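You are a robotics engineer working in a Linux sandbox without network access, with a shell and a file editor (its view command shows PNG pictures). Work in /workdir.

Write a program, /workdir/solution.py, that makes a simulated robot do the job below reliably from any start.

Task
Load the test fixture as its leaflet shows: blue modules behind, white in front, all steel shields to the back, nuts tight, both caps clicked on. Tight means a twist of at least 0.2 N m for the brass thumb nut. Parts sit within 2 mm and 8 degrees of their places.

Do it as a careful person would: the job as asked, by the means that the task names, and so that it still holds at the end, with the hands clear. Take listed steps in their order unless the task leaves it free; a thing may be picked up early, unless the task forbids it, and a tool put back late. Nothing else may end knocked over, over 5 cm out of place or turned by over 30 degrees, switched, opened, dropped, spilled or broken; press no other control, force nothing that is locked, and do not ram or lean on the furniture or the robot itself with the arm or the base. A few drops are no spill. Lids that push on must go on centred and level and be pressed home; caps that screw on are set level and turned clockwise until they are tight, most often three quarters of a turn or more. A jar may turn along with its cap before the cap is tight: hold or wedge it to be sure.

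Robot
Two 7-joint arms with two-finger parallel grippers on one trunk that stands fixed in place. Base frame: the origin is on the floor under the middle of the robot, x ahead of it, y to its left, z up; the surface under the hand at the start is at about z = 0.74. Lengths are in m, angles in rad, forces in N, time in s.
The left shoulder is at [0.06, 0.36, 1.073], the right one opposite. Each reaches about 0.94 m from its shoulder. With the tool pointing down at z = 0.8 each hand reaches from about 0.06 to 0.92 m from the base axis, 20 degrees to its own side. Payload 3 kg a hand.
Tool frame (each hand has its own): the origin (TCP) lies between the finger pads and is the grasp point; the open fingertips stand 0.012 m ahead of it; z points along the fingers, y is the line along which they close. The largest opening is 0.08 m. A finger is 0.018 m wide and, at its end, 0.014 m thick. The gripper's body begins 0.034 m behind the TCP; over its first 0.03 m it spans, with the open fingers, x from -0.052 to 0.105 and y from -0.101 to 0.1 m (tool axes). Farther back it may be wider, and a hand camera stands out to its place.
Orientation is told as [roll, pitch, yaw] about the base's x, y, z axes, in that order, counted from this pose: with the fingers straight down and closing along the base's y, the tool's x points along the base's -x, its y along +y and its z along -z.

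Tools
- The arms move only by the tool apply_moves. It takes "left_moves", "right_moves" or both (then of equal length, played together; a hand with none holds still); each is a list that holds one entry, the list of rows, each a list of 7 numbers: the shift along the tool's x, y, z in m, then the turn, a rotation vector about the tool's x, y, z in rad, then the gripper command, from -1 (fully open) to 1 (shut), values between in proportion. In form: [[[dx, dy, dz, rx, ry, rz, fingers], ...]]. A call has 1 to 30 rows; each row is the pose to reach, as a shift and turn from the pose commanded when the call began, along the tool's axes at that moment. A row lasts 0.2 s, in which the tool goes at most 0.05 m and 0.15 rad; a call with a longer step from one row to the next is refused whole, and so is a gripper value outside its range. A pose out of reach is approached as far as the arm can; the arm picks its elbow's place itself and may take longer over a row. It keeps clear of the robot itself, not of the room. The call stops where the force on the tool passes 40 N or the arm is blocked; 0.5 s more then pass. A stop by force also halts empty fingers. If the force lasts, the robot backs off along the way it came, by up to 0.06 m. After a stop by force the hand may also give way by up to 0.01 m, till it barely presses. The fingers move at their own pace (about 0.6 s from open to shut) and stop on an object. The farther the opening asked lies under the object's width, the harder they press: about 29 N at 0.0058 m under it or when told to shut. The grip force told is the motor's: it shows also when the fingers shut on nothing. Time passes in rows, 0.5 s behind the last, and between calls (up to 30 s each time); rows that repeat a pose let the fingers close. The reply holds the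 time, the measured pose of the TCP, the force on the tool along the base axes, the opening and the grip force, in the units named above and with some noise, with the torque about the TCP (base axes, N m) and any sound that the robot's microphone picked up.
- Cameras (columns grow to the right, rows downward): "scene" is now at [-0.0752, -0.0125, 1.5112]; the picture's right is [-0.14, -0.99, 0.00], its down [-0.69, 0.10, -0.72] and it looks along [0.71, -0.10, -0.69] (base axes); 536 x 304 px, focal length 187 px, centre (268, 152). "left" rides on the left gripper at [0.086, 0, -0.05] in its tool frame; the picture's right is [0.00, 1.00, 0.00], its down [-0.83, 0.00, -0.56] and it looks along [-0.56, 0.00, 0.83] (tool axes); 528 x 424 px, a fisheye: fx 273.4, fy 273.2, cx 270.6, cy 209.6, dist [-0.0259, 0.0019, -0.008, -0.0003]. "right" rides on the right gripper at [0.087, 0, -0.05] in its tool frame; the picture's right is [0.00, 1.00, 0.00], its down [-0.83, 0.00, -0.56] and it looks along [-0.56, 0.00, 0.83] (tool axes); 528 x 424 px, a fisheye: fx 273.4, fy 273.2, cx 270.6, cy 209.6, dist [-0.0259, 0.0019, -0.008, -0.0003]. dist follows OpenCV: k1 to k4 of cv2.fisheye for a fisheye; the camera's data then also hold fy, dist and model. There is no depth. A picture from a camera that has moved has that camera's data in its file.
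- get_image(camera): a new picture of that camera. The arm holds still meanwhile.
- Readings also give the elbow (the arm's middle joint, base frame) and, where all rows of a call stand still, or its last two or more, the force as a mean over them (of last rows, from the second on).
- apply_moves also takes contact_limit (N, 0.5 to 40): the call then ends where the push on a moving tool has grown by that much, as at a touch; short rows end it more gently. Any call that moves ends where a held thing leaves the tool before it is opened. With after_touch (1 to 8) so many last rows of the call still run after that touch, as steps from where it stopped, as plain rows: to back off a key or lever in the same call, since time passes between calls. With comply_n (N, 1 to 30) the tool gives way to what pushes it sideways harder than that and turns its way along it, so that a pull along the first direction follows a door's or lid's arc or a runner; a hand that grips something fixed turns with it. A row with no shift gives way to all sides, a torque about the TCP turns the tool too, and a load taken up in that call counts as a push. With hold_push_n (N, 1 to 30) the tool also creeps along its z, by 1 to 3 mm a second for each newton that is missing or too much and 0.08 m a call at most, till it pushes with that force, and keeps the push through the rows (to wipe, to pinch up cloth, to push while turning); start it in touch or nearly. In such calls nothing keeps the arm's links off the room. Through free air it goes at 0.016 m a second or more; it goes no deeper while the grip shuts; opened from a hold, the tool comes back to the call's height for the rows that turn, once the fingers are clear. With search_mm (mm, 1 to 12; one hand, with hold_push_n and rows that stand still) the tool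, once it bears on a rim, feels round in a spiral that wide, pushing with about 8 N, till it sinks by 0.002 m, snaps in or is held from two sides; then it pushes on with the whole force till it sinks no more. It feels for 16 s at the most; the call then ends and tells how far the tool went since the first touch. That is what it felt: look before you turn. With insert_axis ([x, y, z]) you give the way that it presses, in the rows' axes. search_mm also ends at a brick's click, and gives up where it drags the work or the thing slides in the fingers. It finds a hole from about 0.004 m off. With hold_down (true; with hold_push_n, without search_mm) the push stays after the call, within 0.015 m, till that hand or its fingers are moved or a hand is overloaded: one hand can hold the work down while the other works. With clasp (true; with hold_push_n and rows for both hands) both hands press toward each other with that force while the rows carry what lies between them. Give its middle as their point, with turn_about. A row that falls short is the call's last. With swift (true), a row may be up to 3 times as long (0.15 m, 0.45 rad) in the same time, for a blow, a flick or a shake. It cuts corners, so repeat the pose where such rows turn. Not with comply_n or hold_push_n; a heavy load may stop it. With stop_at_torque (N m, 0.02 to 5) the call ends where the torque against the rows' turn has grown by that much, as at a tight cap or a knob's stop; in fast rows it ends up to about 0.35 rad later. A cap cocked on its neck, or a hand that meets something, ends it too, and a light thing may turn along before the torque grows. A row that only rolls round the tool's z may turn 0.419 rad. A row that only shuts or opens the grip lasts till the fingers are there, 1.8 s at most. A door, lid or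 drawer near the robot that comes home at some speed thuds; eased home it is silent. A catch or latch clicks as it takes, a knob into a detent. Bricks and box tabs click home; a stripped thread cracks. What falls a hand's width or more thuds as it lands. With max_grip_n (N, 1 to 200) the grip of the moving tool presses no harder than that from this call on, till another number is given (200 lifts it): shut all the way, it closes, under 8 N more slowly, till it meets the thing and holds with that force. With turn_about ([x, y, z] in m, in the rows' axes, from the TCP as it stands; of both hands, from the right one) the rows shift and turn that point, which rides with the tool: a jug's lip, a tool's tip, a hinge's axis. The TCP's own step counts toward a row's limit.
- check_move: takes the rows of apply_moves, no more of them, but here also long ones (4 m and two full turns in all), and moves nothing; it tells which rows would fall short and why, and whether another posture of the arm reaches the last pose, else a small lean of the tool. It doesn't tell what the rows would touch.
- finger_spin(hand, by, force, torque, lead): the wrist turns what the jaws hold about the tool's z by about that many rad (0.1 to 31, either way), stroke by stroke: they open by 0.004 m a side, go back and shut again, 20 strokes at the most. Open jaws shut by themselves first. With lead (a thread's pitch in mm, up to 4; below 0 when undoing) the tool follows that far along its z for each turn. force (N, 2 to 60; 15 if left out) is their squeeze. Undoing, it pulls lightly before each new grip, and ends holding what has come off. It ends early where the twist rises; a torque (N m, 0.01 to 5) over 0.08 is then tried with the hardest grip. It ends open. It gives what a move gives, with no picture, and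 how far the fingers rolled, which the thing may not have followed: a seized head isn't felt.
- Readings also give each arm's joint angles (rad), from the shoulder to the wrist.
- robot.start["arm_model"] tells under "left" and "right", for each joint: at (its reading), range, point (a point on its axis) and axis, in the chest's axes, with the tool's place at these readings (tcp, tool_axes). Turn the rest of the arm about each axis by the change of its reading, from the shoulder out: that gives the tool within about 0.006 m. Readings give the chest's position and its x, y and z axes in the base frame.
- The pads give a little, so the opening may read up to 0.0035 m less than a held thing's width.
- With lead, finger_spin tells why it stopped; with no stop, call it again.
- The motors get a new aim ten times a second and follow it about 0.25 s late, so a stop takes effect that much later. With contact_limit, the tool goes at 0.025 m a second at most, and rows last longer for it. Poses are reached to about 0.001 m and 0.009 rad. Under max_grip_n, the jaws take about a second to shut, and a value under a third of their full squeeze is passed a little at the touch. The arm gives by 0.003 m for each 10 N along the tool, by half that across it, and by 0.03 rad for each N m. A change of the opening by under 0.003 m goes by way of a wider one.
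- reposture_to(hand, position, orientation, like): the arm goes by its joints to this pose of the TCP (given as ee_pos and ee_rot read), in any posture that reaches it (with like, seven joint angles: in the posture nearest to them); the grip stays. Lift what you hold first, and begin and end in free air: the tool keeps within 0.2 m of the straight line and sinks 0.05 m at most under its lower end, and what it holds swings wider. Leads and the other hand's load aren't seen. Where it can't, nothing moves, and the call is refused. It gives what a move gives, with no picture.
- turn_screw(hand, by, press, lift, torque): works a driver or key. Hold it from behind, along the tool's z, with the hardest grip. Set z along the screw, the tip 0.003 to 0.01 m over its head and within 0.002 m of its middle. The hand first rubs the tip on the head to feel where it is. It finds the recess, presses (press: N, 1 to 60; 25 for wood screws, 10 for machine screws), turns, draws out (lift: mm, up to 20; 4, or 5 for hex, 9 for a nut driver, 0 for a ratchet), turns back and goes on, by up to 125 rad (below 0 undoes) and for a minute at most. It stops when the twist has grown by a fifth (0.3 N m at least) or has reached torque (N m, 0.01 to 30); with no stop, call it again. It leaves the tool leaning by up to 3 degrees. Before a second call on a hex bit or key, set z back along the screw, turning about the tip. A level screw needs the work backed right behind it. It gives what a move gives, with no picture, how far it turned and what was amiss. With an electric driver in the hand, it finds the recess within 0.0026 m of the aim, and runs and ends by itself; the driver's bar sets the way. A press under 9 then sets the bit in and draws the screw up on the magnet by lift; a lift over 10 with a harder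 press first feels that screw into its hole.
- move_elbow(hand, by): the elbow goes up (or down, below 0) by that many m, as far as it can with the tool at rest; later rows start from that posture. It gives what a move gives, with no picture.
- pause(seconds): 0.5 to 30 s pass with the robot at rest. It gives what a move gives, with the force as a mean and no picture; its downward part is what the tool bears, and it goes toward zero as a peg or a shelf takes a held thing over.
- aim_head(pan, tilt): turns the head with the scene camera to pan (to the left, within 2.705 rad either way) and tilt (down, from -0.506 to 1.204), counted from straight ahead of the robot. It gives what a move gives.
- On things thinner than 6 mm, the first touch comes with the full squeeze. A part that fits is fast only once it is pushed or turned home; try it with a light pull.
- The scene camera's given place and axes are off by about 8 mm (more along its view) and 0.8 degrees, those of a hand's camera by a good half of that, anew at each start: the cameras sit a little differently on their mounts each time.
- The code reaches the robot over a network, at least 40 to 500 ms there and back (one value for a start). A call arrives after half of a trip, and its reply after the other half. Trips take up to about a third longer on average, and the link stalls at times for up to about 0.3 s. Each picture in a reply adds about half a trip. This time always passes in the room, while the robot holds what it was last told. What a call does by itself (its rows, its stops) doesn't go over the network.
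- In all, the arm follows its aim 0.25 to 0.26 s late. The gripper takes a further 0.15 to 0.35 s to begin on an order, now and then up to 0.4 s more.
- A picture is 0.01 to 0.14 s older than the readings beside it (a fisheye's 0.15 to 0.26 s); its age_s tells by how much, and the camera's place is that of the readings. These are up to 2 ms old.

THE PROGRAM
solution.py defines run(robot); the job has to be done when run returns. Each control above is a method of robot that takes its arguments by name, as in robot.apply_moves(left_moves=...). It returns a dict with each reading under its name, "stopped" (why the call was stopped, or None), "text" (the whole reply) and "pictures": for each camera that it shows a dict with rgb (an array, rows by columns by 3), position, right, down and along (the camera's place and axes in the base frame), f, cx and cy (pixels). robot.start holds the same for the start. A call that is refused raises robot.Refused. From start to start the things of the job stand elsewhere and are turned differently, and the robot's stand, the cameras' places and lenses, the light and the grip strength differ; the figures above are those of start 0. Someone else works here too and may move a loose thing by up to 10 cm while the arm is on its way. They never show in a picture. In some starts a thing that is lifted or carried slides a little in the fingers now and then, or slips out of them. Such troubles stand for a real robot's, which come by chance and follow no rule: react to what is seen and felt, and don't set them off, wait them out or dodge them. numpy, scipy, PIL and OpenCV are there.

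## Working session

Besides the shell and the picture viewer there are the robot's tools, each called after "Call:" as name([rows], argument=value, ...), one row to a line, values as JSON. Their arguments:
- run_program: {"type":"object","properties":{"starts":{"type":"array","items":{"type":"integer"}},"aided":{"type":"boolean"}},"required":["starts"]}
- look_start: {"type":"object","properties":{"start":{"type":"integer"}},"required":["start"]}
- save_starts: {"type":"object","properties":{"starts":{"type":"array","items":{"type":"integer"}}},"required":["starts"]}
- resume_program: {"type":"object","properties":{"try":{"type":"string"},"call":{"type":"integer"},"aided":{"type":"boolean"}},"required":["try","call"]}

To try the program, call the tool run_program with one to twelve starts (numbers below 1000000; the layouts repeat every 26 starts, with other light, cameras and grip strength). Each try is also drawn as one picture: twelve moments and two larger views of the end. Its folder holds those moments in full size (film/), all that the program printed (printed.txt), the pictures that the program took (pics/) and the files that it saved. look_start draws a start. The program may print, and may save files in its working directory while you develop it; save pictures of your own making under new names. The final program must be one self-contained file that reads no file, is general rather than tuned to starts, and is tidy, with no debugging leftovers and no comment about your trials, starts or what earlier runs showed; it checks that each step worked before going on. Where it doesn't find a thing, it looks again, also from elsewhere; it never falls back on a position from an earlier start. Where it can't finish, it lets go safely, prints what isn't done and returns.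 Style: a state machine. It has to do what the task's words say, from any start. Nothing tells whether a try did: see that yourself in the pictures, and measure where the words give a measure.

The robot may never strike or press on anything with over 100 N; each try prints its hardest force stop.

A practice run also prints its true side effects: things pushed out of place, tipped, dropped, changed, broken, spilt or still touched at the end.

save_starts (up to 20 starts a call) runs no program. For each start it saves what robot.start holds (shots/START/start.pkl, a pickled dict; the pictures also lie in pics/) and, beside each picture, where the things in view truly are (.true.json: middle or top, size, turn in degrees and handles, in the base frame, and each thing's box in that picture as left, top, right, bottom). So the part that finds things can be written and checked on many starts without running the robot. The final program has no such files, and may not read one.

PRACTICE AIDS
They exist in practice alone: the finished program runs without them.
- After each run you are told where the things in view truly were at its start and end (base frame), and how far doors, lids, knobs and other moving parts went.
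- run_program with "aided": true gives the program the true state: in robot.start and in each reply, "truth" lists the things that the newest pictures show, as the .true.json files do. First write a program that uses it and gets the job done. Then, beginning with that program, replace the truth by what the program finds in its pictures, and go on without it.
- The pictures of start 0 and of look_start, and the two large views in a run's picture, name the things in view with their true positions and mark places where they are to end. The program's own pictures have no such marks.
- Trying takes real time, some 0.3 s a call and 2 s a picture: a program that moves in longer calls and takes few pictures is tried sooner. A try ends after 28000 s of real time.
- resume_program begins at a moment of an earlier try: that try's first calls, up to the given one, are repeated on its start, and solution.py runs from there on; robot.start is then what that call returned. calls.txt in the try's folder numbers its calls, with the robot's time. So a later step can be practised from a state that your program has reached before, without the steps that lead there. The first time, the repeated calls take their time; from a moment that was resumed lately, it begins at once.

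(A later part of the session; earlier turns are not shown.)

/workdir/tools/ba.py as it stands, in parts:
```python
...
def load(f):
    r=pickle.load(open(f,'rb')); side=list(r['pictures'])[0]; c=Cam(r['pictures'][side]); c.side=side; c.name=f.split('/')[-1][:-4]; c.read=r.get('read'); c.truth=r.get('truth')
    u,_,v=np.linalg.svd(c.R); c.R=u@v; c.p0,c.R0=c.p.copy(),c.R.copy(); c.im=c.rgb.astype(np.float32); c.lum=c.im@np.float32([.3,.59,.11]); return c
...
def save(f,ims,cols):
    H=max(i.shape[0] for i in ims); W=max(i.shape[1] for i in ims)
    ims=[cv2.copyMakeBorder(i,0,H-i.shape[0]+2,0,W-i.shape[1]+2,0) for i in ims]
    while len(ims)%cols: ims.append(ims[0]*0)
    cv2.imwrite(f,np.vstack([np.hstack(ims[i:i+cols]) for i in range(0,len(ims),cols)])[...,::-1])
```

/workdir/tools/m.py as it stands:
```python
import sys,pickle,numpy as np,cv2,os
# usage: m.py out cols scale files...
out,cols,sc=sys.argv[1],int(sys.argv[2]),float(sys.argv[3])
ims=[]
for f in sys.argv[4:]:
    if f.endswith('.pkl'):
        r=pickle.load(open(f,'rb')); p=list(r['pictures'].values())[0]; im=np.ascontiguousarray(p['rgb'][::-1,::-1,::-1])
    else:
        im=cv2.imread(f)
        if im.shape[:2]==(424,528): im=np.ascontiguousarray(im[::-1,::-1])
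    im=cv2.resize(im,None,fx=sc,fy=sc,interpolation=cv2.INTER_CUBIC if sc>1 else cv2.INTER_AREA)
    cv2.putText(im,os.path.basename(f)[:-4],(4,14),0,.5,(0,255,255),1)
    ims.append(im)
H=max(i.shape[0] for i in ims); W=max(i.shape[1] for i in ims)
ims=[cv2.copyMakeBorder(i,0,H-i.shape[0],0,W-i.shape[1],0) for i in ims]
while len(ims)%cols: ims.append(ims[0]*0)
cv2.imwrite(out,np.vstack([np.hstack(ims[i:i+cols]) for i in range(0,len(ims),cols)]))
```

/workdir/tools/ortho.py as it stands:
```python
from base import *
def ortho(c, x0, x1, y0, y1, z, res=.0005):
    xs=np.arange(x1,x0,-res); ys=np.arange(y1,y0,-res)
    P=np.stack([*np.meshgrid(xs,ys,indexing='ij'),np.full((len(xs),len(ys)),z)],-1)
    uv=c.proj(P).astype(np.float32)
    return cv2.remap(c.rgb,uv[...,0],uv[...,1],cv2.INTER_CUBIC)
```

```bash
cd /workdir; d=runs/$(ls runs | tail -1); cut -c1-160 $d/log.txt; python3 tools/m.py view/a.png 4 .9 $d/yellow?.pkl $d/red?.pkl
```

```text
shut r t 929.0 p [0.6542, -0.0308, 0.7623] e [ 0.2  0.2 -0.7] [-2.  0. -2.] F [-0.5, -0.2, 0.1] T [0.02, -0.01, 0.02] w 0.0169 g 36.9  
0.016 [0.7312, -0.1059, 0.7933] [-0.23, 0.09, -0.02] {}
0.014 [0.732, -0.1065, 0.7909] [-0.01, -0.05, -0.09] {}
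0.012 [0.7322, -0.1053, 0.7888] [0.14, 0.18, -0.11] {}
0.01 [0.7318, -0.1058, 0.786] [-0.26, 0.03, -0.27] {}
0.008 [0.7319, -0.1059, 0.7851] [-0.07, -0.21, -0.26] {}
0.006 [0.7319, -0.1058, 0.7827] [0.23, 0.08, -0.19] {}
0.005 [0.7323, -0.1059, 0.7818] [0.91, 0.46, 0.31] {}
0.004 [0.7323, -0.1056, 0.7813] [1.28, 0.42, 0.59] {}
0.003 [0.7327, -0.1057, 0.7808] [2.59, 0.24, 1.39] {}
0.002 [0.7327, -0.1057, 0.7795] [3.66, 1.53, 1.24] {}
0.001 [0.7328, -0.106, 0.7782] [3.55, 1.62, 1.07] {}
0.0 [0.733, -0.1058, 0.777] [1.11, 0.77, -0.12] {}
-0.001 [0.7331, -0.1058, 0.7767] [0.27, 0.19, 0.87] {}
-0.002 [0.7333, -0.1056, 0.7766] [-0.43, -0.12, 3.92] {}
-0.003 [0.733, -0.1055, 0.7766] [0.92, -0.16, 3.87] {}
-0.004 [0.7333, -0.1057, 0.7755] [0.18, 1.05, 8.78] {'heard': 'snap'}
-0.005 [0.7333, -0.1057, 0.7755] [-1.5, -2.07, 15.23] {}
-0.002 [0.7333, -0.1057, 0.7755] [-2.93, -3.04, 17.13] {}
-0.001 [0.7333, -0.1057, 0.7755] [1.31, -1.96, 14.68] {}
0.0 [0.7334, -0.1057, 0.7755] [3.0, -1.29, 11.25] {}
0.001 [0.7334, -0.1057, 0.7755] [6.19, -0.94, 8.4] {}
0.002 [0.7333, -0.1056, 0.7755] [9.53, 0.5, 2.61] {}
0.003 [0.7318, -0.1057, 0.7779] [10.52, 0.73, -1.95] {'heard': 'pop'}
shut r t 995.5 p [0.6905, -0.0896, 0.7629] e [-1.  -0.1 -0.1] [-5.  2.  2.] F [0.0, 0.0, 0.2] T [0.01, 0.02, -0.01] w 0.0168 g 36.8  
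0.016 [0.7323, 0.0049, 0.7927] [-0.02, 0.46, -0.05] {}
0.014 [0.7326, 0.0056, 0.7915] [-0.33, 0.05, -0.05] {}
0.012 [0.7336, 0.0049, 0.7887] [0.18, -0.04, -0.05] {}
0.01 [0.7334, 0.0049, 0.7868] [0.06, -0.17, 0.21] {}
0.008 [0.7326, 0.0052, 0.7858] [-0.1, -0.05, -0.1] {}
0.006 [0.7332, 0.0052, 0.7842] [-1.74, -0.84, 3.0] {}
0.005 [0.7325, 0.0049, 0.783] [-2.68, -1.27, 3.11] {}
0.004 [0.7321, 0.0044, 0.7796] [-3.71, -2.36, 1.29] {}
0.003 [0.7321, 0.0045, 0.7792] [-3.98, -2.23, 1.13] {}
0.002 [0.732, 0.0046, 0.7781] [-3.93, -2.04, 1.69] {}
0.001 [0.732, 0.0045, 0.778] [-3.98, -1.12, 3.36] {}
0.0 [0.732, 0.0044, 0.778] [-4.07, -0.73, 3.27] {}
-0.001 [0.7321, 0.0046, 0.778] [-5.88, -3.44, 5.34] {}
-0.002 [0.7321, 0.0044, 0.7769] [-10.56, -6.27, 10.5] {'heard': 'snap'}
-0.003 [0.7321, 0.0045, 0.7769] [-15.7, -7.58, 16.22] {}
-0.004 [0.7321, 0.0045, 0.7769] [-18.96, -9.63, 23.21] {}
-0.005 [0.7341, 0.0044, 0.7751] [-20.85, -11.1, 27.22] {}
-0.002 [0.7341, 0.0043, 0.775] [-15.71, -9.81, 27.8] {}
      TRUE [0.777, 0.071, 0.789] 50.0 0 [0.781, 0.796] [0.026, 0.025, 0.015]
      TRUE [0.777, 0.071, 0.789] 54.0 0 [0.781, 0.796] [0.026, 0.025, 0.015]
set r t 1075.0 p [0.8483, -0.1714, 0.8077] e [-0.9  0.9  3.9] [2. 1. 2.] F [-6.9, -0.9, 6.6] T [-0.01, 0.11, -0.01] w 0.0004 g 0.7  {'stops so far': '11, the ha
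      TRUE [0.849, 0.071, 0.788] 116.0 0 [0.781, 0.796] [0.026, 0.025, 0.015]
0 -45 116.0 [0.781, 0.796] [-0.14, 0.05, 0.06] [3.2, -1.0, -0.7] 
1 -45 116.0 [0.781, 0.796] [0.09, 0.0, 0.07] [-2.3, -5.6, 0.5] 
2 41 116.0 [0.781, 0.796] [0.1, -0.01, 0.1] [0.2, 0.7, 0.8] stopped in row 6 (right hand): the torque grew by the amount
    38.0 116.0 [-0.04, 0.04, 0.08] [1.2, 2.5, 2.8] 0.0056 {'stops so far': '11, the hardest at 72 N'}
    34.9 116.0 [0.01, -0.07, 0.06] [0.4, 2.0, 3.9] 0.0056 {'stops so far': '11, the hardest at 72 N'}
    32.0 116.0 [0.04, -0.01, 0.05] [5.7, 2.7, 0.6] 0.0056 {'stops so far': '11, the hardest at 72 N'}
    28.9 116.0 [0.11, -0.01, -0.01] [3.5, 1.4, 0.4] 0.006 {'stops so far': '11, the hardest at 72 N'}
    25.8 116.0 [-0.04, 0.01, -0.07] [3.2, 1.5, 3.8] 0.0056 {'stops so far': '11, the hardest at 72 N'}
    22.6 116.0 [0.0, -0.04, 0.09] [2.9, 1.6, 3.2] 0.0056 {'stops so far': '11, the hardest at 72 N'}
    19.6 116.0 [-0.02, -0.09, 0.05] [-1.0, 2.4, 3.9] 0.0056 {'stops so far': '11, the hardest at 72 N'}
    16.6 116.0 [0.0, 0.03, 0.03] [-1.5, 0.3, 4.1] 0.0055 {'stops so far': '11, the hardest at 72 N'}
    13.9 116.0 [0.03, 0.06, 0.05] [-1.4, 3.0, 3.4] 0.0055 {'stops so far': '11, the hardest at 72 N'}
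    11.1 116.0 [0.04, 0.06, 0.12] [-2.4, 1.1, 4.7] 0.0056 {'stops so far': '11, the hardest at 72 N'}
    7.7 116.0 [-0.05, -0.08, 0.1] [-3.3, 0.7, 5.5] 0.0056 {'stops so far': '11, the hardest at 72 N'}
3 -45 116.0 [0.781, 0.796] [-0.06, 0.05, 0.02] [3.5, -1.0, 0.4] 
4 -45 116.0 [0.781, 0.796] [-0.01, 0.09, 0.01] [-2.8, -3.2, -0.4] 
5 38 116.0 [0.781, 0.796] [0.07, -0.08, 0.03] [1.1, 0.6, -0.3] stopped in row 6 (right hand): the torque grew by the amount
    35.5 116.0 [0.09, -0.09, -0.05] [3.0, -0.5, -0.5] 0.0056 {'stops so far': '11, the hardest at 72 N'}
    32.6 116.0 [-0.01, -0.03, 0.03] [0.1, -0.8, -1.4] 0.0056 {'stops so far': '11, the hardest at 72 N'}
    29.4 116.0 [0.0, 0.08, 0.1] [5.1, 0.3, -3.2] 0.0056 {'stops so far': '11, the hardest at 72 N'}
    26.2 116.0 [-0.05, 0.01, -0.01] [3.4, 0.6, -2.9] 0.0056 {'stops so far': '11, the hardest at 72 N'}
    23.6 116.0 [-0.05, -0.01, 0.03] [4.6, -0.2, -4.3] 0.0056 {'stops so far': '11, the hardest at 72 N'}
    20.3 116.0 [0.06, 0.05, 0.06] [3.8, -0.7, -4.3] 0.0056 {'stops so far': '11, the hardest at 72 N'}
    17.4 116.0 [0.02, 0.05, 0.03] [4.0, -1.1, -3.6] 0.0056 {'stops so far': '11, the hardest at 72 N'}
    14.5 116.0 [0.03, 0.03, 0.09] [2.7, -1.2, -2.9] 0.0056 {'stops so far': '11, the hardest at 72 N'}
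    11.5 116.0 [0.06, -0.01, 0.09] [4.1, -1.0, -5.0] 0.0056 {'stops so far': '11, the hardest at 72 N'}
    8.3 116.0 [0.05, 0.02, 0.07] [0.1, -2.7, -4.0] 0.0056 {'stops so far': '11, the hardest at 72 N'}
    5.6 116.0 [0.03, -0.06, 0.09] [0.1, -3.3, -4.7] 0.0056 {'stops so far': '11, the hardest at 72 N'}
6 -20 116.0 [0.781, 0.796] [-0.03, 0.07, -0.01] [0.8, -0.1, 0.9] stopped in row 13 (right hand): the torque grew by the amoun
    -22.3 116.0 [-0.03, 0.14, -0.03] [-6.2, -4.3, 5.8] 0.0055 {'stops so far': '11, the hardest at 72 N'}
    -25.8 116.0 [-0.05, 0.02, 0.09] [-5.9, -2.3, 5.5] 0.0055 {'stops so far': '11, the hardest at 72 N'}
    -28.5 116.0 [0.04, 0.03, 0.06] [-7.2, -2.4, 5.4] 0.0055 {'stops so far': '11, the hardest at 72 N'}
    -31.7 116.0 [0.03, 0.13, 0.07] [-6.9, -3.7, 5.7] 0.0055 {'stops so far': '11, the hardest at 72 N'}
    -34.8 116.0 [0.0, 0.04, 0.05] [-7.6, -2.9, 6.6] 0.0055 {'stops so far': '11, the hardest at 72 N'}
    -37.7 116.0 [-0.04, 0.17, 0.02] [-6.1, -2.4, 6.7] 0.0055 {'stops so far': '11, the hardest at 72 N'}
    -40.5 116.0 [-0.08, 0.04, 0.07] [-7.7, -3.5, 6.4] 0.0055 {'stops so far': '11, the hardest at 72 N'}
    -43.8 116.0 [-0.08, 0.05, 0.03] [-8.8, -3.2, 6.8] 0.0054 {'stops so far': '11, the hardest at 72 N'}
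    -46.6 116.0 [-0.03, 0.02, 0.12] [-4.7, -2.6, 7.2] 0.0054 {'stops so far': '11, the hardest at 72 N'}
7 67 116.0 [0.781, 0.796] [-0.15, -0.07, 0.01] [-2.9, 0.3, 0.6] stopped in row 2 (right hand): the torque grew by the amount
    64.1 116.0 [-0.01, 0.07, 0.12] [3.4, 0.9, -5.6] 0.0058 {'stops so far': '11, the hardest at 72 N'}
    60.8 116.0 [0.03, -0.05, 0.0] [4.7, 1.1, -7.9] 0.0058 {'stops so far': '11, the hardest at 72 N'}
    57.6 116.0 [-0.12, 0.06, -0.05] [0.4, -1.1, -7.2] 0.0058 {'stops so far': '11, the hardest at 72 N'}
    54.6 116.0 [0.02, -0.2, 0.04] [-0.6, -0.3, -9.2] 0.0058 {'stops so far': '11, the hardest at 72 N'}
    51.7 116.0 [0.07, -0.08, 0.03] [-3.6, -2.4, -9.4] 0.0053 {'stops so far': '11, the hardest at 72 N'}
    48.6 116.0 [0.01, 0.03, 0.06] [0.5, -1.8, -9.3] 0.0053 {'stops so far': '11, the hardest at 72 N'}
    45.8 116.0 [-0.05, 0.08, 0.04] [-1.2, -2.9, -9.5] 0.0053 {'stops so far': '11, the hardest at 72 N'}
    43.0 116.0 [0.02, -0.09, 0.08] [-1.5, -2.5, -10.4] 0.0053 {'stops so far': '11, the hardest at 72 N'}
    39.9 116.0 [-0.04, 0.02, 0.13] [-0.8, -2.5, -12.7] 0.0057 {'stops so far': '11, the hardest at 72 N'}
    36.7 116.0 [-0.02, 0.01, 0.1] [0.5, -2.2, -12.7] 0.0057 {'stops so far': '11, the hardest at 72 N'}
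    33.5 116.0 [-0.08, -0.01, 0.08] [-0.2, -3.1, -12.4] 0.0057 {'stops so far': '11, the hardest at 72 N'}
8 9 116.0 [0.781, 0.796] [-0.01, 0.02, 0.04] [0.2, 1.0, -0.2] stopped in row 10 (right hand): the torque grew by the amoun
    5.7 116.0 [-0.07, -0.05, 0.09] [0.1, -2.3, 3.9] 0.006 {'stops so far': '11, the hardest at 72 N'}
    2.7 116.0 [0.06, 0.02, 0.12] [4.7, -0.9, 9.2] 0.006 {'stops so far': '11, the hardest at 72 N'}
    -0.6 116.0 [-0.03, -0.05, 0.07] [2.4, -2.9, 15.0] 0.006 {'stops so far': '11, the hardest at 72 N'}
    -3.6 116.0 [-0.05, -0.11, -0.01] [5.6, -2.9, 17.5] 0.006 {'stops so far': '11, the hardest at 72 N'}
    -6.2 116.0 [-0.08, -0.09, 0.04] [8.5, -3.4, 21.9] 0.006 {'stops so far': '11, the hardest at 72 N'}
    -9.8 116.0 [-0.08, 0.0, -0.03] [8.9, -5.9, 24.5] 0.0059 {'stops so far': '11, the hardest at 72 N'}
    -12.5 116.0 [-0.05, -0.08, 0.04] [9.1, -7.2, 28.6] 0.006 {'stops so far': '11, the hardest at 72 N'}
    -15.3 116.0 [-0.05, -0.06, -0.02] [8.9, -9.8, 32.3] 0.006 {'stops so far': '11, the hardest at 72 N'}
    -18.3 116.0 [-0.09, -0.04, 0.08] [9.6, -8.6, 30.1] 0.006 {'stops so far': '11, the hardest at 72 N'}
    -21.2 116.0 [-0.11, -0.12, 0.03] [8.4, -9.1, 31.7] 0.006 {'stops so far': '11, the hardest at 72 N'}
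    -24.4 116.0 [-0.16, -0.06, 0.03] [8.7, -9.4, 32.1] 0.006 {'stops so far': '11, the hardest at 72 N'}
9 70 116.0 [0.781, 0.796] [0.02, 0.06, 0.36] [0.6, -2.5, 0.8] stopped in row 2 (right hand): the torque grew by the amount
    67.5 116.0 [-0.19, -0.07, 0.47] [0.0, -7.2, -11.0] 0.0224 {'stops so far': '11, the hardest at 72 N'}
    64.3 116.0 [-0.23, 0.07, 0.42] [-5.1, -12.8, -16.9] 0.0231 {'stops so far': '11, the hardest at 72 N'}
    61.3 130.0 [0.03, 0.05, -0.01] [-0.5, -0.1, -0.2] 0.0082 {'stopped': 'stopped in row 1 (right hand): the held thing left the tool; the commanded pose is now
    58.6 130.0 [0.06, -0.01, 0.0] [3.5, 9.2, 11.7] 0.0004 {'stops so far': '11, the hardest at 72 N'}
    55.6 130.0 [0.07, -0.02, -0.02] [6.6, 13.6, 24.7] 0.0005 {'stops so far': '11, the hardest at 72 N'}
    52.4 130.0 [-0.39, 0.01, -0.08] [-6.3, -4.7, 11.6] 0.0002 {'stopped': 'stopped in row 1 (right hand): the force on the tool passed its limit at 43 N (the re
    49.7 130.0 [0.0, 0.07, -0.04] [0.7, -0.6, 16.5] 0.0002 {'stops so far': '12, the hardest at 72 N'}
    46.2 130.0 [-0.02, 0.07, 0.05] [4.3, -1.0, 27.4] 0.0002 {'stops so far': '12, the hardest at 72 N'}
    43.8 130.0 [-0.04, 0.04, 0.07] [9.0, -0.3, 38.1] 0.0002 {'stops so far': '12, the hardest at 72 N'}
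    43.3 130.0 [0.01, 0.07, 0.04] [-2.7, -0.9, 4.8] 0.0002 {'stopped': 'stopped in row 1 (right hand): the force on the tool passed its limit at 48 N (the readi
    37.5 130.0 [-0.04, -0.07, -0.01] [7.3, -1.8, 12.6] 0.0002 {'stops so far': '13, the hardest at 72 N'}
    34.6 130.0 [-0.06, -0.04, 0.0] [12.6, -6.6, 24.6] 0.0002 {'stops so far': '13, the hardest at 72 N'}
    31.3 130.0 [-0.01, 0.0, 0.03] [0.2, -0.3, 3.9] 0.0002 {'stopped': 'stopped in row 1 (right hand): the force on the tool passed its limit at 41 N (the readin
    28.5 130.0 [-0.02, 0.0, 0.01] [6.5, -3.6, 15.2] 0.0002 {'stops so far': '14, the hardest at 72 N'}
    25.3 130.0 [-0.12, 0.05, 0.04] [8.4, -10.3, 25.7] 0.0002 {'stops so far': '14, the hardest at 72 N'}
    22.6 130.0 [0.02, 0.04, 0.04] [-1.3, -0.3, 5.2] 0.0002 {'stopped': 'stopped in row 1 (right hand): the force on the tool passed its limit at 43 N (the readi
    19.6 130.0 [-0.02, -0.02, -0.01] [10.2, -6.6, 15.6] 0.0002 {'stops so far': '15, the hardest at 72 N'}
    16.5 130.0 [-0.07, 0.02, 0.06] [8.6, -11.1, 27.9] 0.0002 {'stops so far': '15, the hardest at 72 N'}
    14.2 130.0 [0.01, 0.03, 0.06] [-2.7, 0.4, 6.4] 0.0002 {'stopped': 'stopped in row 1 (right hand): the force on the tool passed its limit at 45 N (the readin
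    10.4 130.0 [-0.06, 0.09, 0.06] [0.7, -7.5, 19.5] 0.0002 {'stops so far': '16, the hardest at 72 N'}
    7.2 130.0 [-0.11, 0.06, 0.1] [5.6, -15.7, 29.8] 0.0002 {'stops so far': '16, the hardest at 72 N'}
    6.0 130.0 [0.06, 0.03, 0.04] [-1.3, 1.5, 5.7] 0.0002 {'stopped': 'stopped in row 1 (right hand): the force on the tool passed its limit at 49 N (the reading
    1.1 130.0 [-0.04, 0.09, 0.07] [0.9, -9.2, 18.8] 0.0002 {'stops so far': '17, the hardest at 72 N'}
    -1.7 130.0 [-0.11, 0.12, 0.06] [3.1, -15.8, 30.5] 0.0002 {'stops so far': '17, the hardest at 72 N'}
    -3.0 130.0 [0.04, 0.06, 0.05] [-2.8, 0.6, 6.2] 0.0002 {'stopped': 'stopped in row 1 (right hand): the force on the tool passed its limit at 49 N (the readin
    -7.4 130.0 [-0.07, 0.08, 0.12] [-1.2, -11.3, 21.3] 0.0002 {'stops so far': '18, the hardest at 72 N'}
      TRUE [0.777, 0.071, 0.789] 43.0 0 [0.781, 0.796] [0.026, 0.025, 0.015]
      TRUE [0.777, 0.071, 0.789] 42.0 0 [0.781, 0.796] [0.026, 0.025, 0.015]
set r t 1292.7 p [0.7769, -0.1731, 0.8071] e [-0.1 -0.8  4.9] [ 2. -5. -5.] F [-0.7, -0.5, 6.4] T [0.0, 0.03, 0.01] w 0.0 g 28.9  {'stops so far': '25, the hard
      TRUE [0.777, 0.071, 0.789] 42.0 0 [0.781, 0.796] [0.026, 0.025, 0.015]
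0 132 42.0 [0.781, 0.796] [0.03, -0.08, 0.01] [-2.5, -0.4, 0.1] stopped in row 3 (right hand): the torque grew by the amount
    129.6 42.0 [0.15, 0.05, 0.08] [-3.1, 1.3, -0.6] 0.0056 {'stops so far': '25, the hardest at 72 N'}
    126.5 42.0 [0.22, -0.01, 0.05] [-3.1, 2.8, -2.3] 0.0056 {'stops so far': '25, the hardest at 72 N'}
    123.6 42.0 [0.19, -0.1, 0.02] [-1.6, 2.8, -6.9] 0.0056 {'stops so far': '25, the hardest at 72 N'}
    120.1 42.0 [0.23, -0.06, 0.07] [-5.5, 3.0, -9.4] 0.0056 {'stops so far': '25, the hardest at 72 N'}
    117.8 42.0 [0.01, 0.09, 0.08] [0.7, 5.8, -15.3] 0.0056 {'stops so far': '25, the hardest at 72 N'}
    114.0 42.0 [0.11, -0.13, 0.03] [2.0, 5.7, -18.7] 0.0056 {'stops so far': '25, the hardest at 72 N'}
    111.6 42.0 [0.05, 0.07, 0.03] [3.2, 7.8, -22.7] 0.0056 {'stops so far': '25, the hardest at 72 N'}
    108.2 42.0 [0.1, -0.03, -0.01] [0.6, 7.3, -22.6] 0.0057 {'stops so far': '25, the hardest at 72 N'}
    105.4 42.0 [0.05, -0.13, -0.01] [2.0, 5.7, -25.9] 0.0057 {'stops so far': '25, the hardest at 72 N'}
    104.2 42.0 [-0.12, -0.01, -0.01] [3.2, -0.1, -0.5] 0.0057 {'stopped': 'stopped in row 1 (right hand): the force on the tool passed its limit at 40 N (the re
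    99.7 42.0 [-0.04, -0.04, 0.12] [5.0, 4.3, -0.8] 0.0057 {'stops so far': '26, the hardest at 72 N'}
1 133 42.0 [0.781, 0.796] [-0.05, 0.03, 0.12] [1.0, 0.4, 0.7] stopped in row 4 (right hand): the torque grew by the amount
    130.2 42.0 [0.02, -0.08, 0.08] [-0.7, 0.0, 1.7] 0.0055 {'stops so far': '26, the hardest at 72 N'}
    127.3 42.0 [-0.09, 0.01, 0.13] [-0.7, -1.6, 3.1] 0.0059 {'stops so far': '26, the hardest at 72 N'}
    124.1 42.0 [0.03, 0.04, 0.07] [-2.3, -3.3, 3.2] 0.0059 {'stops so far': '26, the hardest at 72 N'}
    121.1 42.0 [0.04, 0.07, 0.03] [-3.1, -3.0, 4.7] 0.0059 {'stops so far': '26, the hardest at 72 N'}
    118.1 42.0 [0.07, 0.01, 0.08] [-3.5, -3.8, 4.5] 0.0059 {'stops so far': '26, the hardest at 72 N'}
    115.1 42.0 [-0.03, 0.01, 0.04] [-2.8, -3.5, 4.4] 0.0059 {'stops so far': '26, the hardest at 72 N'}
    112.0 42.0 [-0.03, -0.06, -0.02] [-3.7, -4.6, 4.5] 0.0055 {'stops so far': '26, the hardest at 72 N'}
    109.1 42.0 [0.0, 0.02, 0.05] [-4.6, -5.6, 4.4] 0.0055 {'stops so far': '26, the hardest at 72 N'}
    106.0 42.0 [-0.1, 0.07, 0.07] [-3.0, -5.4, 5.8] 0.0055 {'stops so far': '26, the hardest at 72 N'}
    103.1 42.0 [-0.06, -0.02, 0.07] [-3.3, -5.4, 4.7] 0.0055 {'stops so far': '26, the hardest at 72 N'}
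    100.4 42.0 [0.06, 0.01, 0.11] [-4.3, -5.4, 4.1] 0.0058 {'stops so far': '26, the hardest at 72 N'}
2 -80 42.0 [0.781, 0.796] [-0.02, 0.05, 0.07] [-3.6, -6.2, 0.6] 
3 -21 42.0 [0.781, 0.796] [-0.02, -0.04, -0.06] [0.1, -0.8, -0.3] stopped in row 23 (right hand): the torque grew by the amoun
    -24.2 42.0 [0.01, -0.11, 0.03] [8.4, -3.6, 0.4] 0.0058 {'stops so far': '26, the hardest at 72 N'}
    -27.0 42.0 [-0.07, -0.04, 0.06] [13.5, -4.8, 0.2] 0.0058 {'stops so far': '26, the hardest at 72 N'}
    -30.3 42.0 [-0.04, -0.16, -0.02] [18.9, -6.0, -0.2] 0.0058 {'stops so far': '26, the hardest at 72 N'}
    -33.2 42.0 [-0.04, -0.19, -0.06] [22.8, -7.6, 0.4] 0.0058 {'stops so far': '26, the hardest at 72 N'}
    -36.2 42.0 [-0.11, -0.18, -0.05] [26.7, -11.0, -0.8] 0.0058 {'stops so far': '26, the hardest at 72 N'}
    -39.4 42.0 [0.1, -0.42, -0.04] [26.6, -9.8, 0.3] 0.0056 {'stops so far': '26, the hardest at 72 N'}
    -42.0 42.0 [-0.08, -0.26, -0.05] [26.1, -10.0, 0.7] 0.0057 {'stops so far': '26, the hardest at 72 N'}
    -44.8 42.0 [-0.11, -0.2, -0.05] [25.7, -10.7, 0.3] 0.0057 {'stops so far': '26, the hardest at 72 N'}
    -48.1 42.0 [-0.1, -0.2, 0.0] [24.2, -9.9, 0.1] 0.0057 {'stops so far': '26, the hardest at 72 N'}
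    -51.0 42.0 [-0.06, -0.14, -0.01] [23.5, -10.5, 2.6] 0.0057 {'stops so far': '26, the hardest at 72 N'}
    -53.9 42.0 [-0.08, -0.12, -0.03] [22.6, -9.0, 2.2] 0.0058 {'stops so far': '26, the hardest at 72 N'}
```

View /workdir/view/a.png

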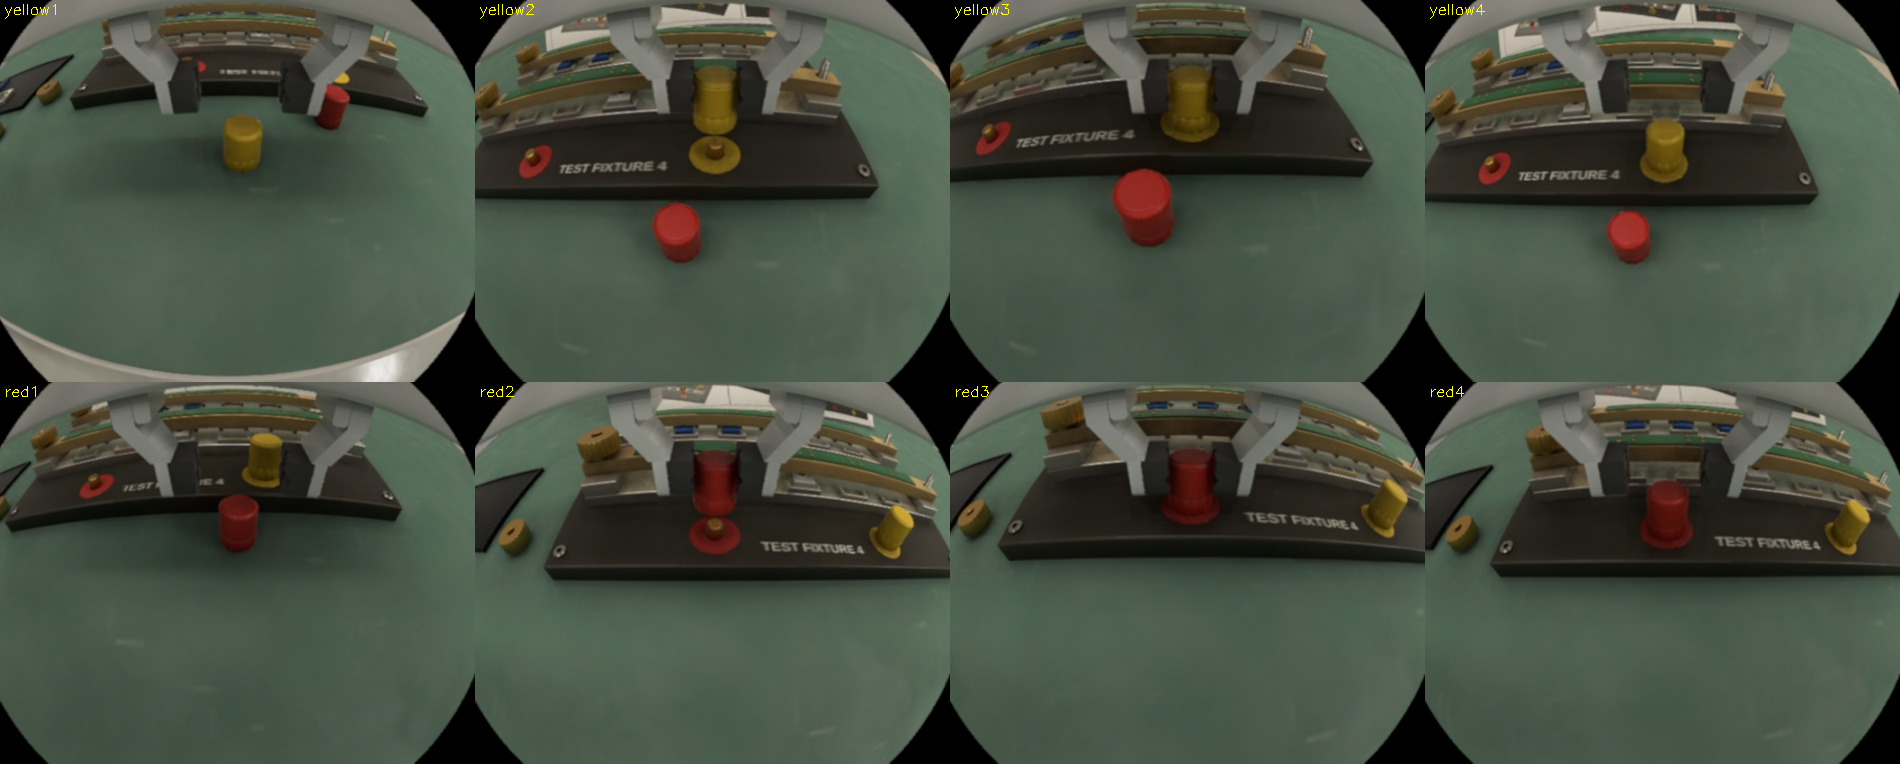

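```bash
cd /workdir; tail -24 runs/013_start1/log.txt | cut -c1-170; python3 - <<'E'
import json,glob,numpy as np
for s in range(26):
    T={}
    for f in glob.glob(f'shots/{s}/pics/*.true.json'):
        for t in json.load(open(f))['things']:
            if 'nest' in t['name']: T[tuple(t['centre'])]=t
    t=max(T.values(),key=lambda t:t['centre'][0]); a=np.radians(t['yaw']); u=np.array([np.cos(a),np.sin(a)]); c=np.array(t['centre'][:2])
    print(s,[round(float(np.linalg.norm(c+k*.122*u-[.06,-.36])),3) for k in (-1,0,1)],end='; ')
E
```

```text
      TRUE [0.743, -0.383, 0.746] -98.0 0 [0.74, 0.751] [0.268, 0.016, 0.011]
shut r t 202.4 p [0.7279, -0.4775, 0.7584] e [-0.3 -0.6  1.1] [ 3. -1. -3.] F [0.1, -0.2, -0.2] T [-0.01, 0.01, 0.08] w 0.0155 g 37.1  
      TRUE [0.743, -0.383, 0.746] -98.0 0 [0.74, 0.751] [0.268, 0.016, 0.011]
above r t 211.6 p [0.8483, -0.1461, 0.8197] e [ 0.1 -0.1  0.3] [-5.  4. -2.] F [0.8, -0.2, -0.6] T [-0.08, 0.03, -0.01] w 0.0155 g 37.0  
      TRUE [0.85, -0.05, 0.806] -90.0 1 [0.799, 0.813] [0.268, 0.016, 0.011]
0.02 r t 213.0 p [0.848, -0.1453, 0.811] e [-0.2  0.7  1.6] [-2.  6. -4.] F [-3.0, -1.0, 2.5] T [0.05, 0.06, 0.05] w 0.015 g 36.7  
      TRUE [0.85, -0.05, 0.798] -90.0 1 [0.792, 0.804] [0.268, 0.016, 0.011]
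0.01 r t 214.3 p [0.8479, -0.1455, 0.8107] e [-0.3  0.5 11.3] [-2. 11. -2.] F [-3.2, -1.3, 1.0] T [-0.04, 0.08, -0.02] w 0.015 g 36.2 stopped in row 3 (right hand): the f
      TRUE [0.85, -0.05, 0.798] -90.0 0 [0.792, 0.804] [0.268, 0.016, 0.011]
-0.002 r t 216.5 p [0.8479, -0.1458, 0.7911] e [-0.3  0.2  3.7] [-1.  4. -2.] F [-4.1, 0.2, 1.4] T [-0.07, 0.08, -0.06] w 0.015 g 37.1 stopped in row 8 (right hand): the 
      TRUE [0.85, -0.05, 0.778] -90.0 1 [0.772, 0.784] [0.268, 0.016, 0.011]
      TRUE [0.85, -0.05, 0.777] -90.0 0 [0.771, 0.783] [0.268, 0.016, 0.011]
      TRUE [0.676, -0.282, 0.746] -94.0 0 [0.74, 0.751] [0.268, 0.016, 0.011]
shut r t 227.2 p [0.6751, -0.302, 0.7541] e [ 0.4 -1.   0.6] [2. 3. 5.] F [0.6, 0.0, 0.3] T [0.02, 0.03, 0.0] w 0.0149 g 37.1  
      TRUE [0.676, -0.282, 0.746] -94.0 0 [0.74, 0.751] [0.268, 0.016, 0.011]
above r t 234.6 p [0.7781, -0.0705, 0.8154] e [ 0.3 -0.2  0.3] [ 4. -2.  2.] F [0.1, 0.5, -0.6] T [0.0, 0.01, 0.03] w 0.0149 g 37.0  
      TRUE [0.778, -0.051, 0.807] -90.0 0 [0.801, 0.813] [0.268, 0.016, 0.011]
0.02 r t 236.1 p [0.7771, -0.0697, 0.805] e [-0.7  0.6 -0.1] [4. 0. 2.] F [0.0, -0.3, -0.7] T [-0.02, 0.0, 0.01] w 0.0149 g 37.5  
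      TRUE [0.777, -0.05, 0.797] -90.0 0 [0.791, 0.803] [0.268, 0.016, 0.011]
0.01 r t 237.4 p [0.7776, -0.0704, 0.7946] e [-0.2 -0.1 -0.5] [ 4. -2.  0.] F [-1.1, 0.0, -0.8] T [-0.02, 0.03, -0.14] w 0.0149 g 37.4  
      TRUE [0.778, -0.051, 0.786] -90.0 0 [0.78, 0.792] [0.268, 0.016, 0.011]
-0.002 r t 239.1 p [0.7777, -0.0702, 0.7879] e [-0.1  0.1  4.8] [ 5. -2.  0.] F [-0.1, 0.4, 0.1] T [0.03, 0.02, -0.09] w 0.0149 g 36.7 stopped in row 4 (right hand): the 
      TRUE [0.778, -0.05, 0.779] -90.0 0 [0.773, 0.786] [0.268, 0.016, 0.011]
      TRUE [0.777, -0.05, 0.778] -90.0 9 [0.771, 0.785] [0.268, 0.016, 0.011]
0 [0.862, 0.841, 0.837]; 1 [0.874, 0.848, 0.839]; 2 [0.844, 0.854, 0.881]; 3 [0.832, 0.837, 0.86]; 4 [0.839, 0.829, 0.838]; 5 [0.827, 0.822, 0.835]; 6 [0.821, 0.824, 0.845]; 7 [0.836, 0.874, 0.927]; 8 [0.83, 0.822, 0.832]; 9 [0.852, 0.836, 0.838]; 10 [0.918, 0.876, 0.85]; 11 [0.836, 0.822, 0.825]; 12 [0.824, 0.846, 0.886]; 13 [0.869, 0.853, 0.855]; 14 [0.833, 0.865, 0.912]; 15 [0.899, 0.857, 0.831]; 16 [0.886, 0.884, 0.899]; 17 [0.838, 0.838, 0.857]; 18 [0.86, 0.868, 0.892]; 19 [0.842, 0.833, 0.842]; 20 [0.818, 0.816, 0.833]; 21 [0.838, 0.831, 0.842]; 22 [0.84, 0.87, 0.916]; 23 [0.852, 0.825, 0.816]; 24 [0.825, 0.85, 0.891]; 25 [0.911, 0.874, 0.853]; 
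```

```bash
cd /workdir; ls runs/004_start0/*.pkl | xargs -n1 basename | tr '\n' ' '; python3 - <<'E'
import sys; sys.path.insert(0,'tools')
from ba import *
ims=[]
for f in ['m0a','m0b','w0a','w0b','w1a','w1b']:
    c=load('runs/013_start1/%s.pkl'%f); im=c.rgb[::-1,::-1][70:230,160:360]; ims.append(cv2.resize(im,None,fx=2.5,fy=2.5,interpolation=cv2.INTER_CUBIC))
save('view/a.png',ims,3)
E
```

```text
cap.pkl con0.pkl con1.pkl fix0.pkl fix1.pkl fix2.pkl leaf0.pkl leaf1.pkl leaf2.pkl leaf3.pkl leaf4.pkl leaf5.pkl leaf6.pkl mod0.pkl mod1.pkl mod2.pkl nest0.pkl nest1.pkl nest2.pkl nut.pkl nut2.pkl shut.pkl side.pkl 
```

View /workdir/view/a.png

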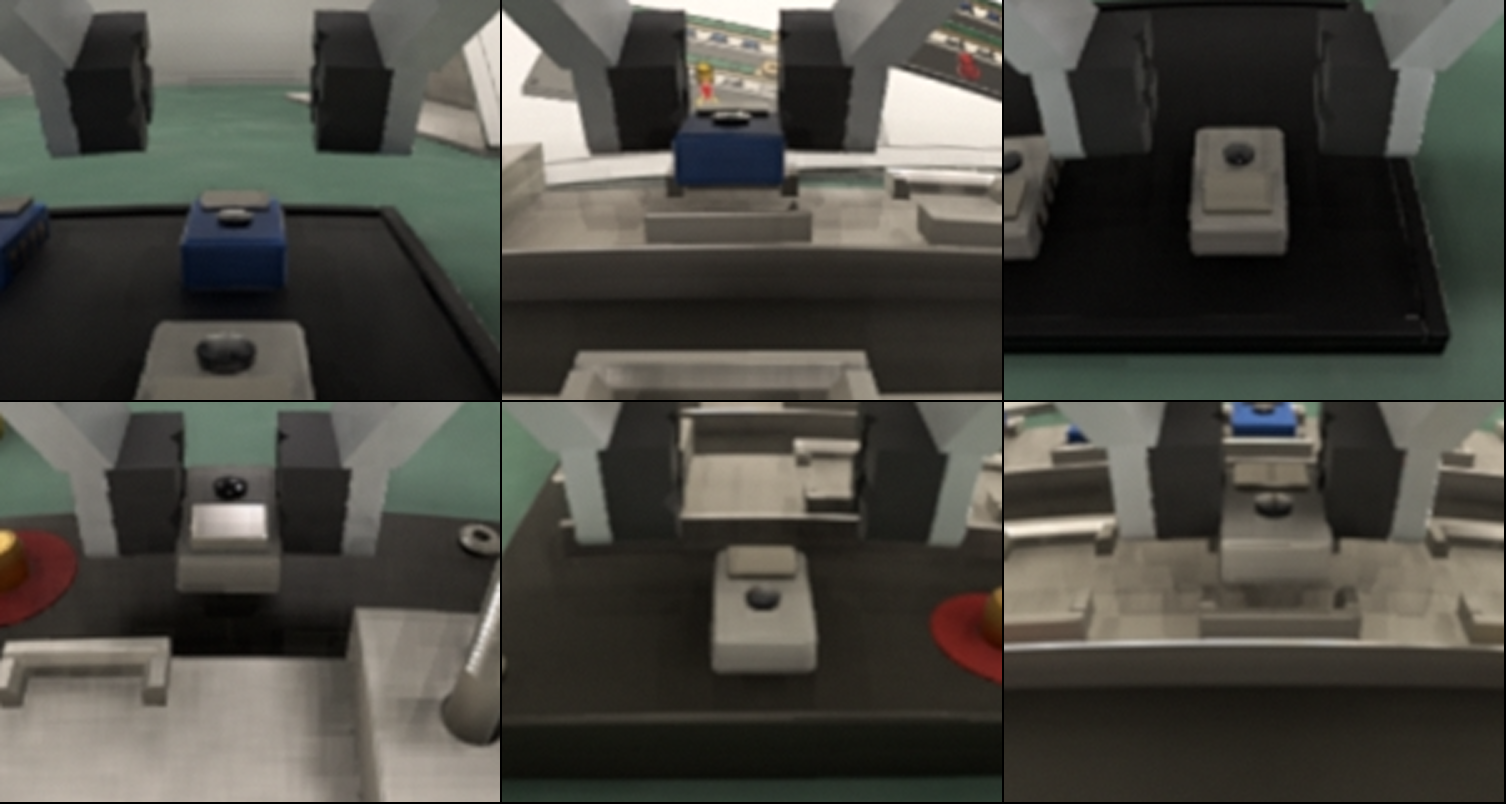

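```bash
cd /workdir; df -h . | tail -1; ls runs/013_start1/pics | head -8; ls runs/005_start0/pics | wc -l; ls runs/005_start0/*.pkl | wc -l; python3 - <<'E'
import pickle,cv2,numpy as np,glob,json
r=pickle.load(open('runs/013_start1/done.pkl','rb')); f=sorted(glob.glob('runs/013_start1/pics/*.png'))[-1]
print(f,abs(cv2.imread(f)[...,::-1].astype(int)-r['pictures']['right']['rgb']).max(), {k:v for k,v in r['pictures']['right'].items() if k!='rgb'})
s=pickle.load(open('shots/0/start.pkl','rb')); m=s['arm_model']['right']; print(m['range'], m['point'], m['tcp'])
print([ (np.round(pickle.load(open(f'shots/{i}/start.pkl','rb'))['chest position'],3).tolist()) for i in range(0,26,5)], list(s))
E
```

```text
/dev/vda        252G  1.6G   80G   2% /
000_left.json
000_left.png
000_right.json
000_right.png
000_scene.json
000_scene.png
041_left.json
041_left.png
86
40
runs/013_start1/pics/220_right.png 0 {'position': array([ 0.707 , -0.1038,  0.9196]), 'right': array([-3.399e-01,  9.404e-01, -3.000e-04]), 'down': array([0.7805, 0.2823, 0.5578]), 'along': array([ 0.5246,  0.1894, -0.83  ]), 'f': 273.4, 'cx': 270.6, 'cy': 209.6, 'fy': 273.2, 'dist': array([-0.0259,  0.0019, -0.008 , -0.0003]), 'model': 'fisheye', 'age_s': 0.251}
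[[-2.86234, 2.86234], [-1.72788, 1.72788], [-2.86234, 2.86234], [0.10472, 3.03687], [-2.86234, 2.86234], [-0.57596, 3.12414], [-3.64774, 2.07694]] [[0.06, -0.36, 0.0], [0.06, -0.36, 0.0], [0.0516, -0.3607, 0.3159], [0.1333, -0.3497, 0.3181], [0.5055, -0.2996, 0.2033], [0.5055, -0.2996, 0.2033], [0.5927, -0.2879, 0.0963]] [0.5927, -0.2879, -0.0037]
[[-0.0, 0.0, 1.073], [0.0, 0.0, 1.073], [0.0, 0.0, 1.073], [-0.0, 0.0, 1.073], [0.0, -0.0, 1.073], [-0.0, -0.0, 1.073]] ['stopped', 'text', 'time_s', 'left_ee_pos', 'left_ee_rot', 'left_wrist_force', 'left_wrist_torque', 'left_width', 'left_grip_force', 'left_joint angles', 'left_elbow', 'right_ee_pos', 'right_ee_rot', 'right_wrist_force', 'right_wrist_torque', 'right_width', 'right_grip_force', 'right_joint angles', 'right_elbow', 'chest position', 'chest axes', 'head pan, tilt', 'pictures', 'arm_model']
```

```bash
cd /workdir; python3 - <<'E'
import sys; sys.path.insert(0,'tools')
from ba import *
ims=[]
for f in ['cap','nut2','mod1','mod2','con1','nest1']:
    c=load('runs/004_start0/%s.pkl'%f); im=c.rgb[::-1,::-1][120:330,110:410]; im=(255*(im/255.)**.75).astype(np.uint8); ims.append(cv2.resize(im,None,fx=2,fy=2,interpolation=cv2.INTER_CUBIC))
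save('view/a.png',ims,3)
E
```

```text
(no output)
```

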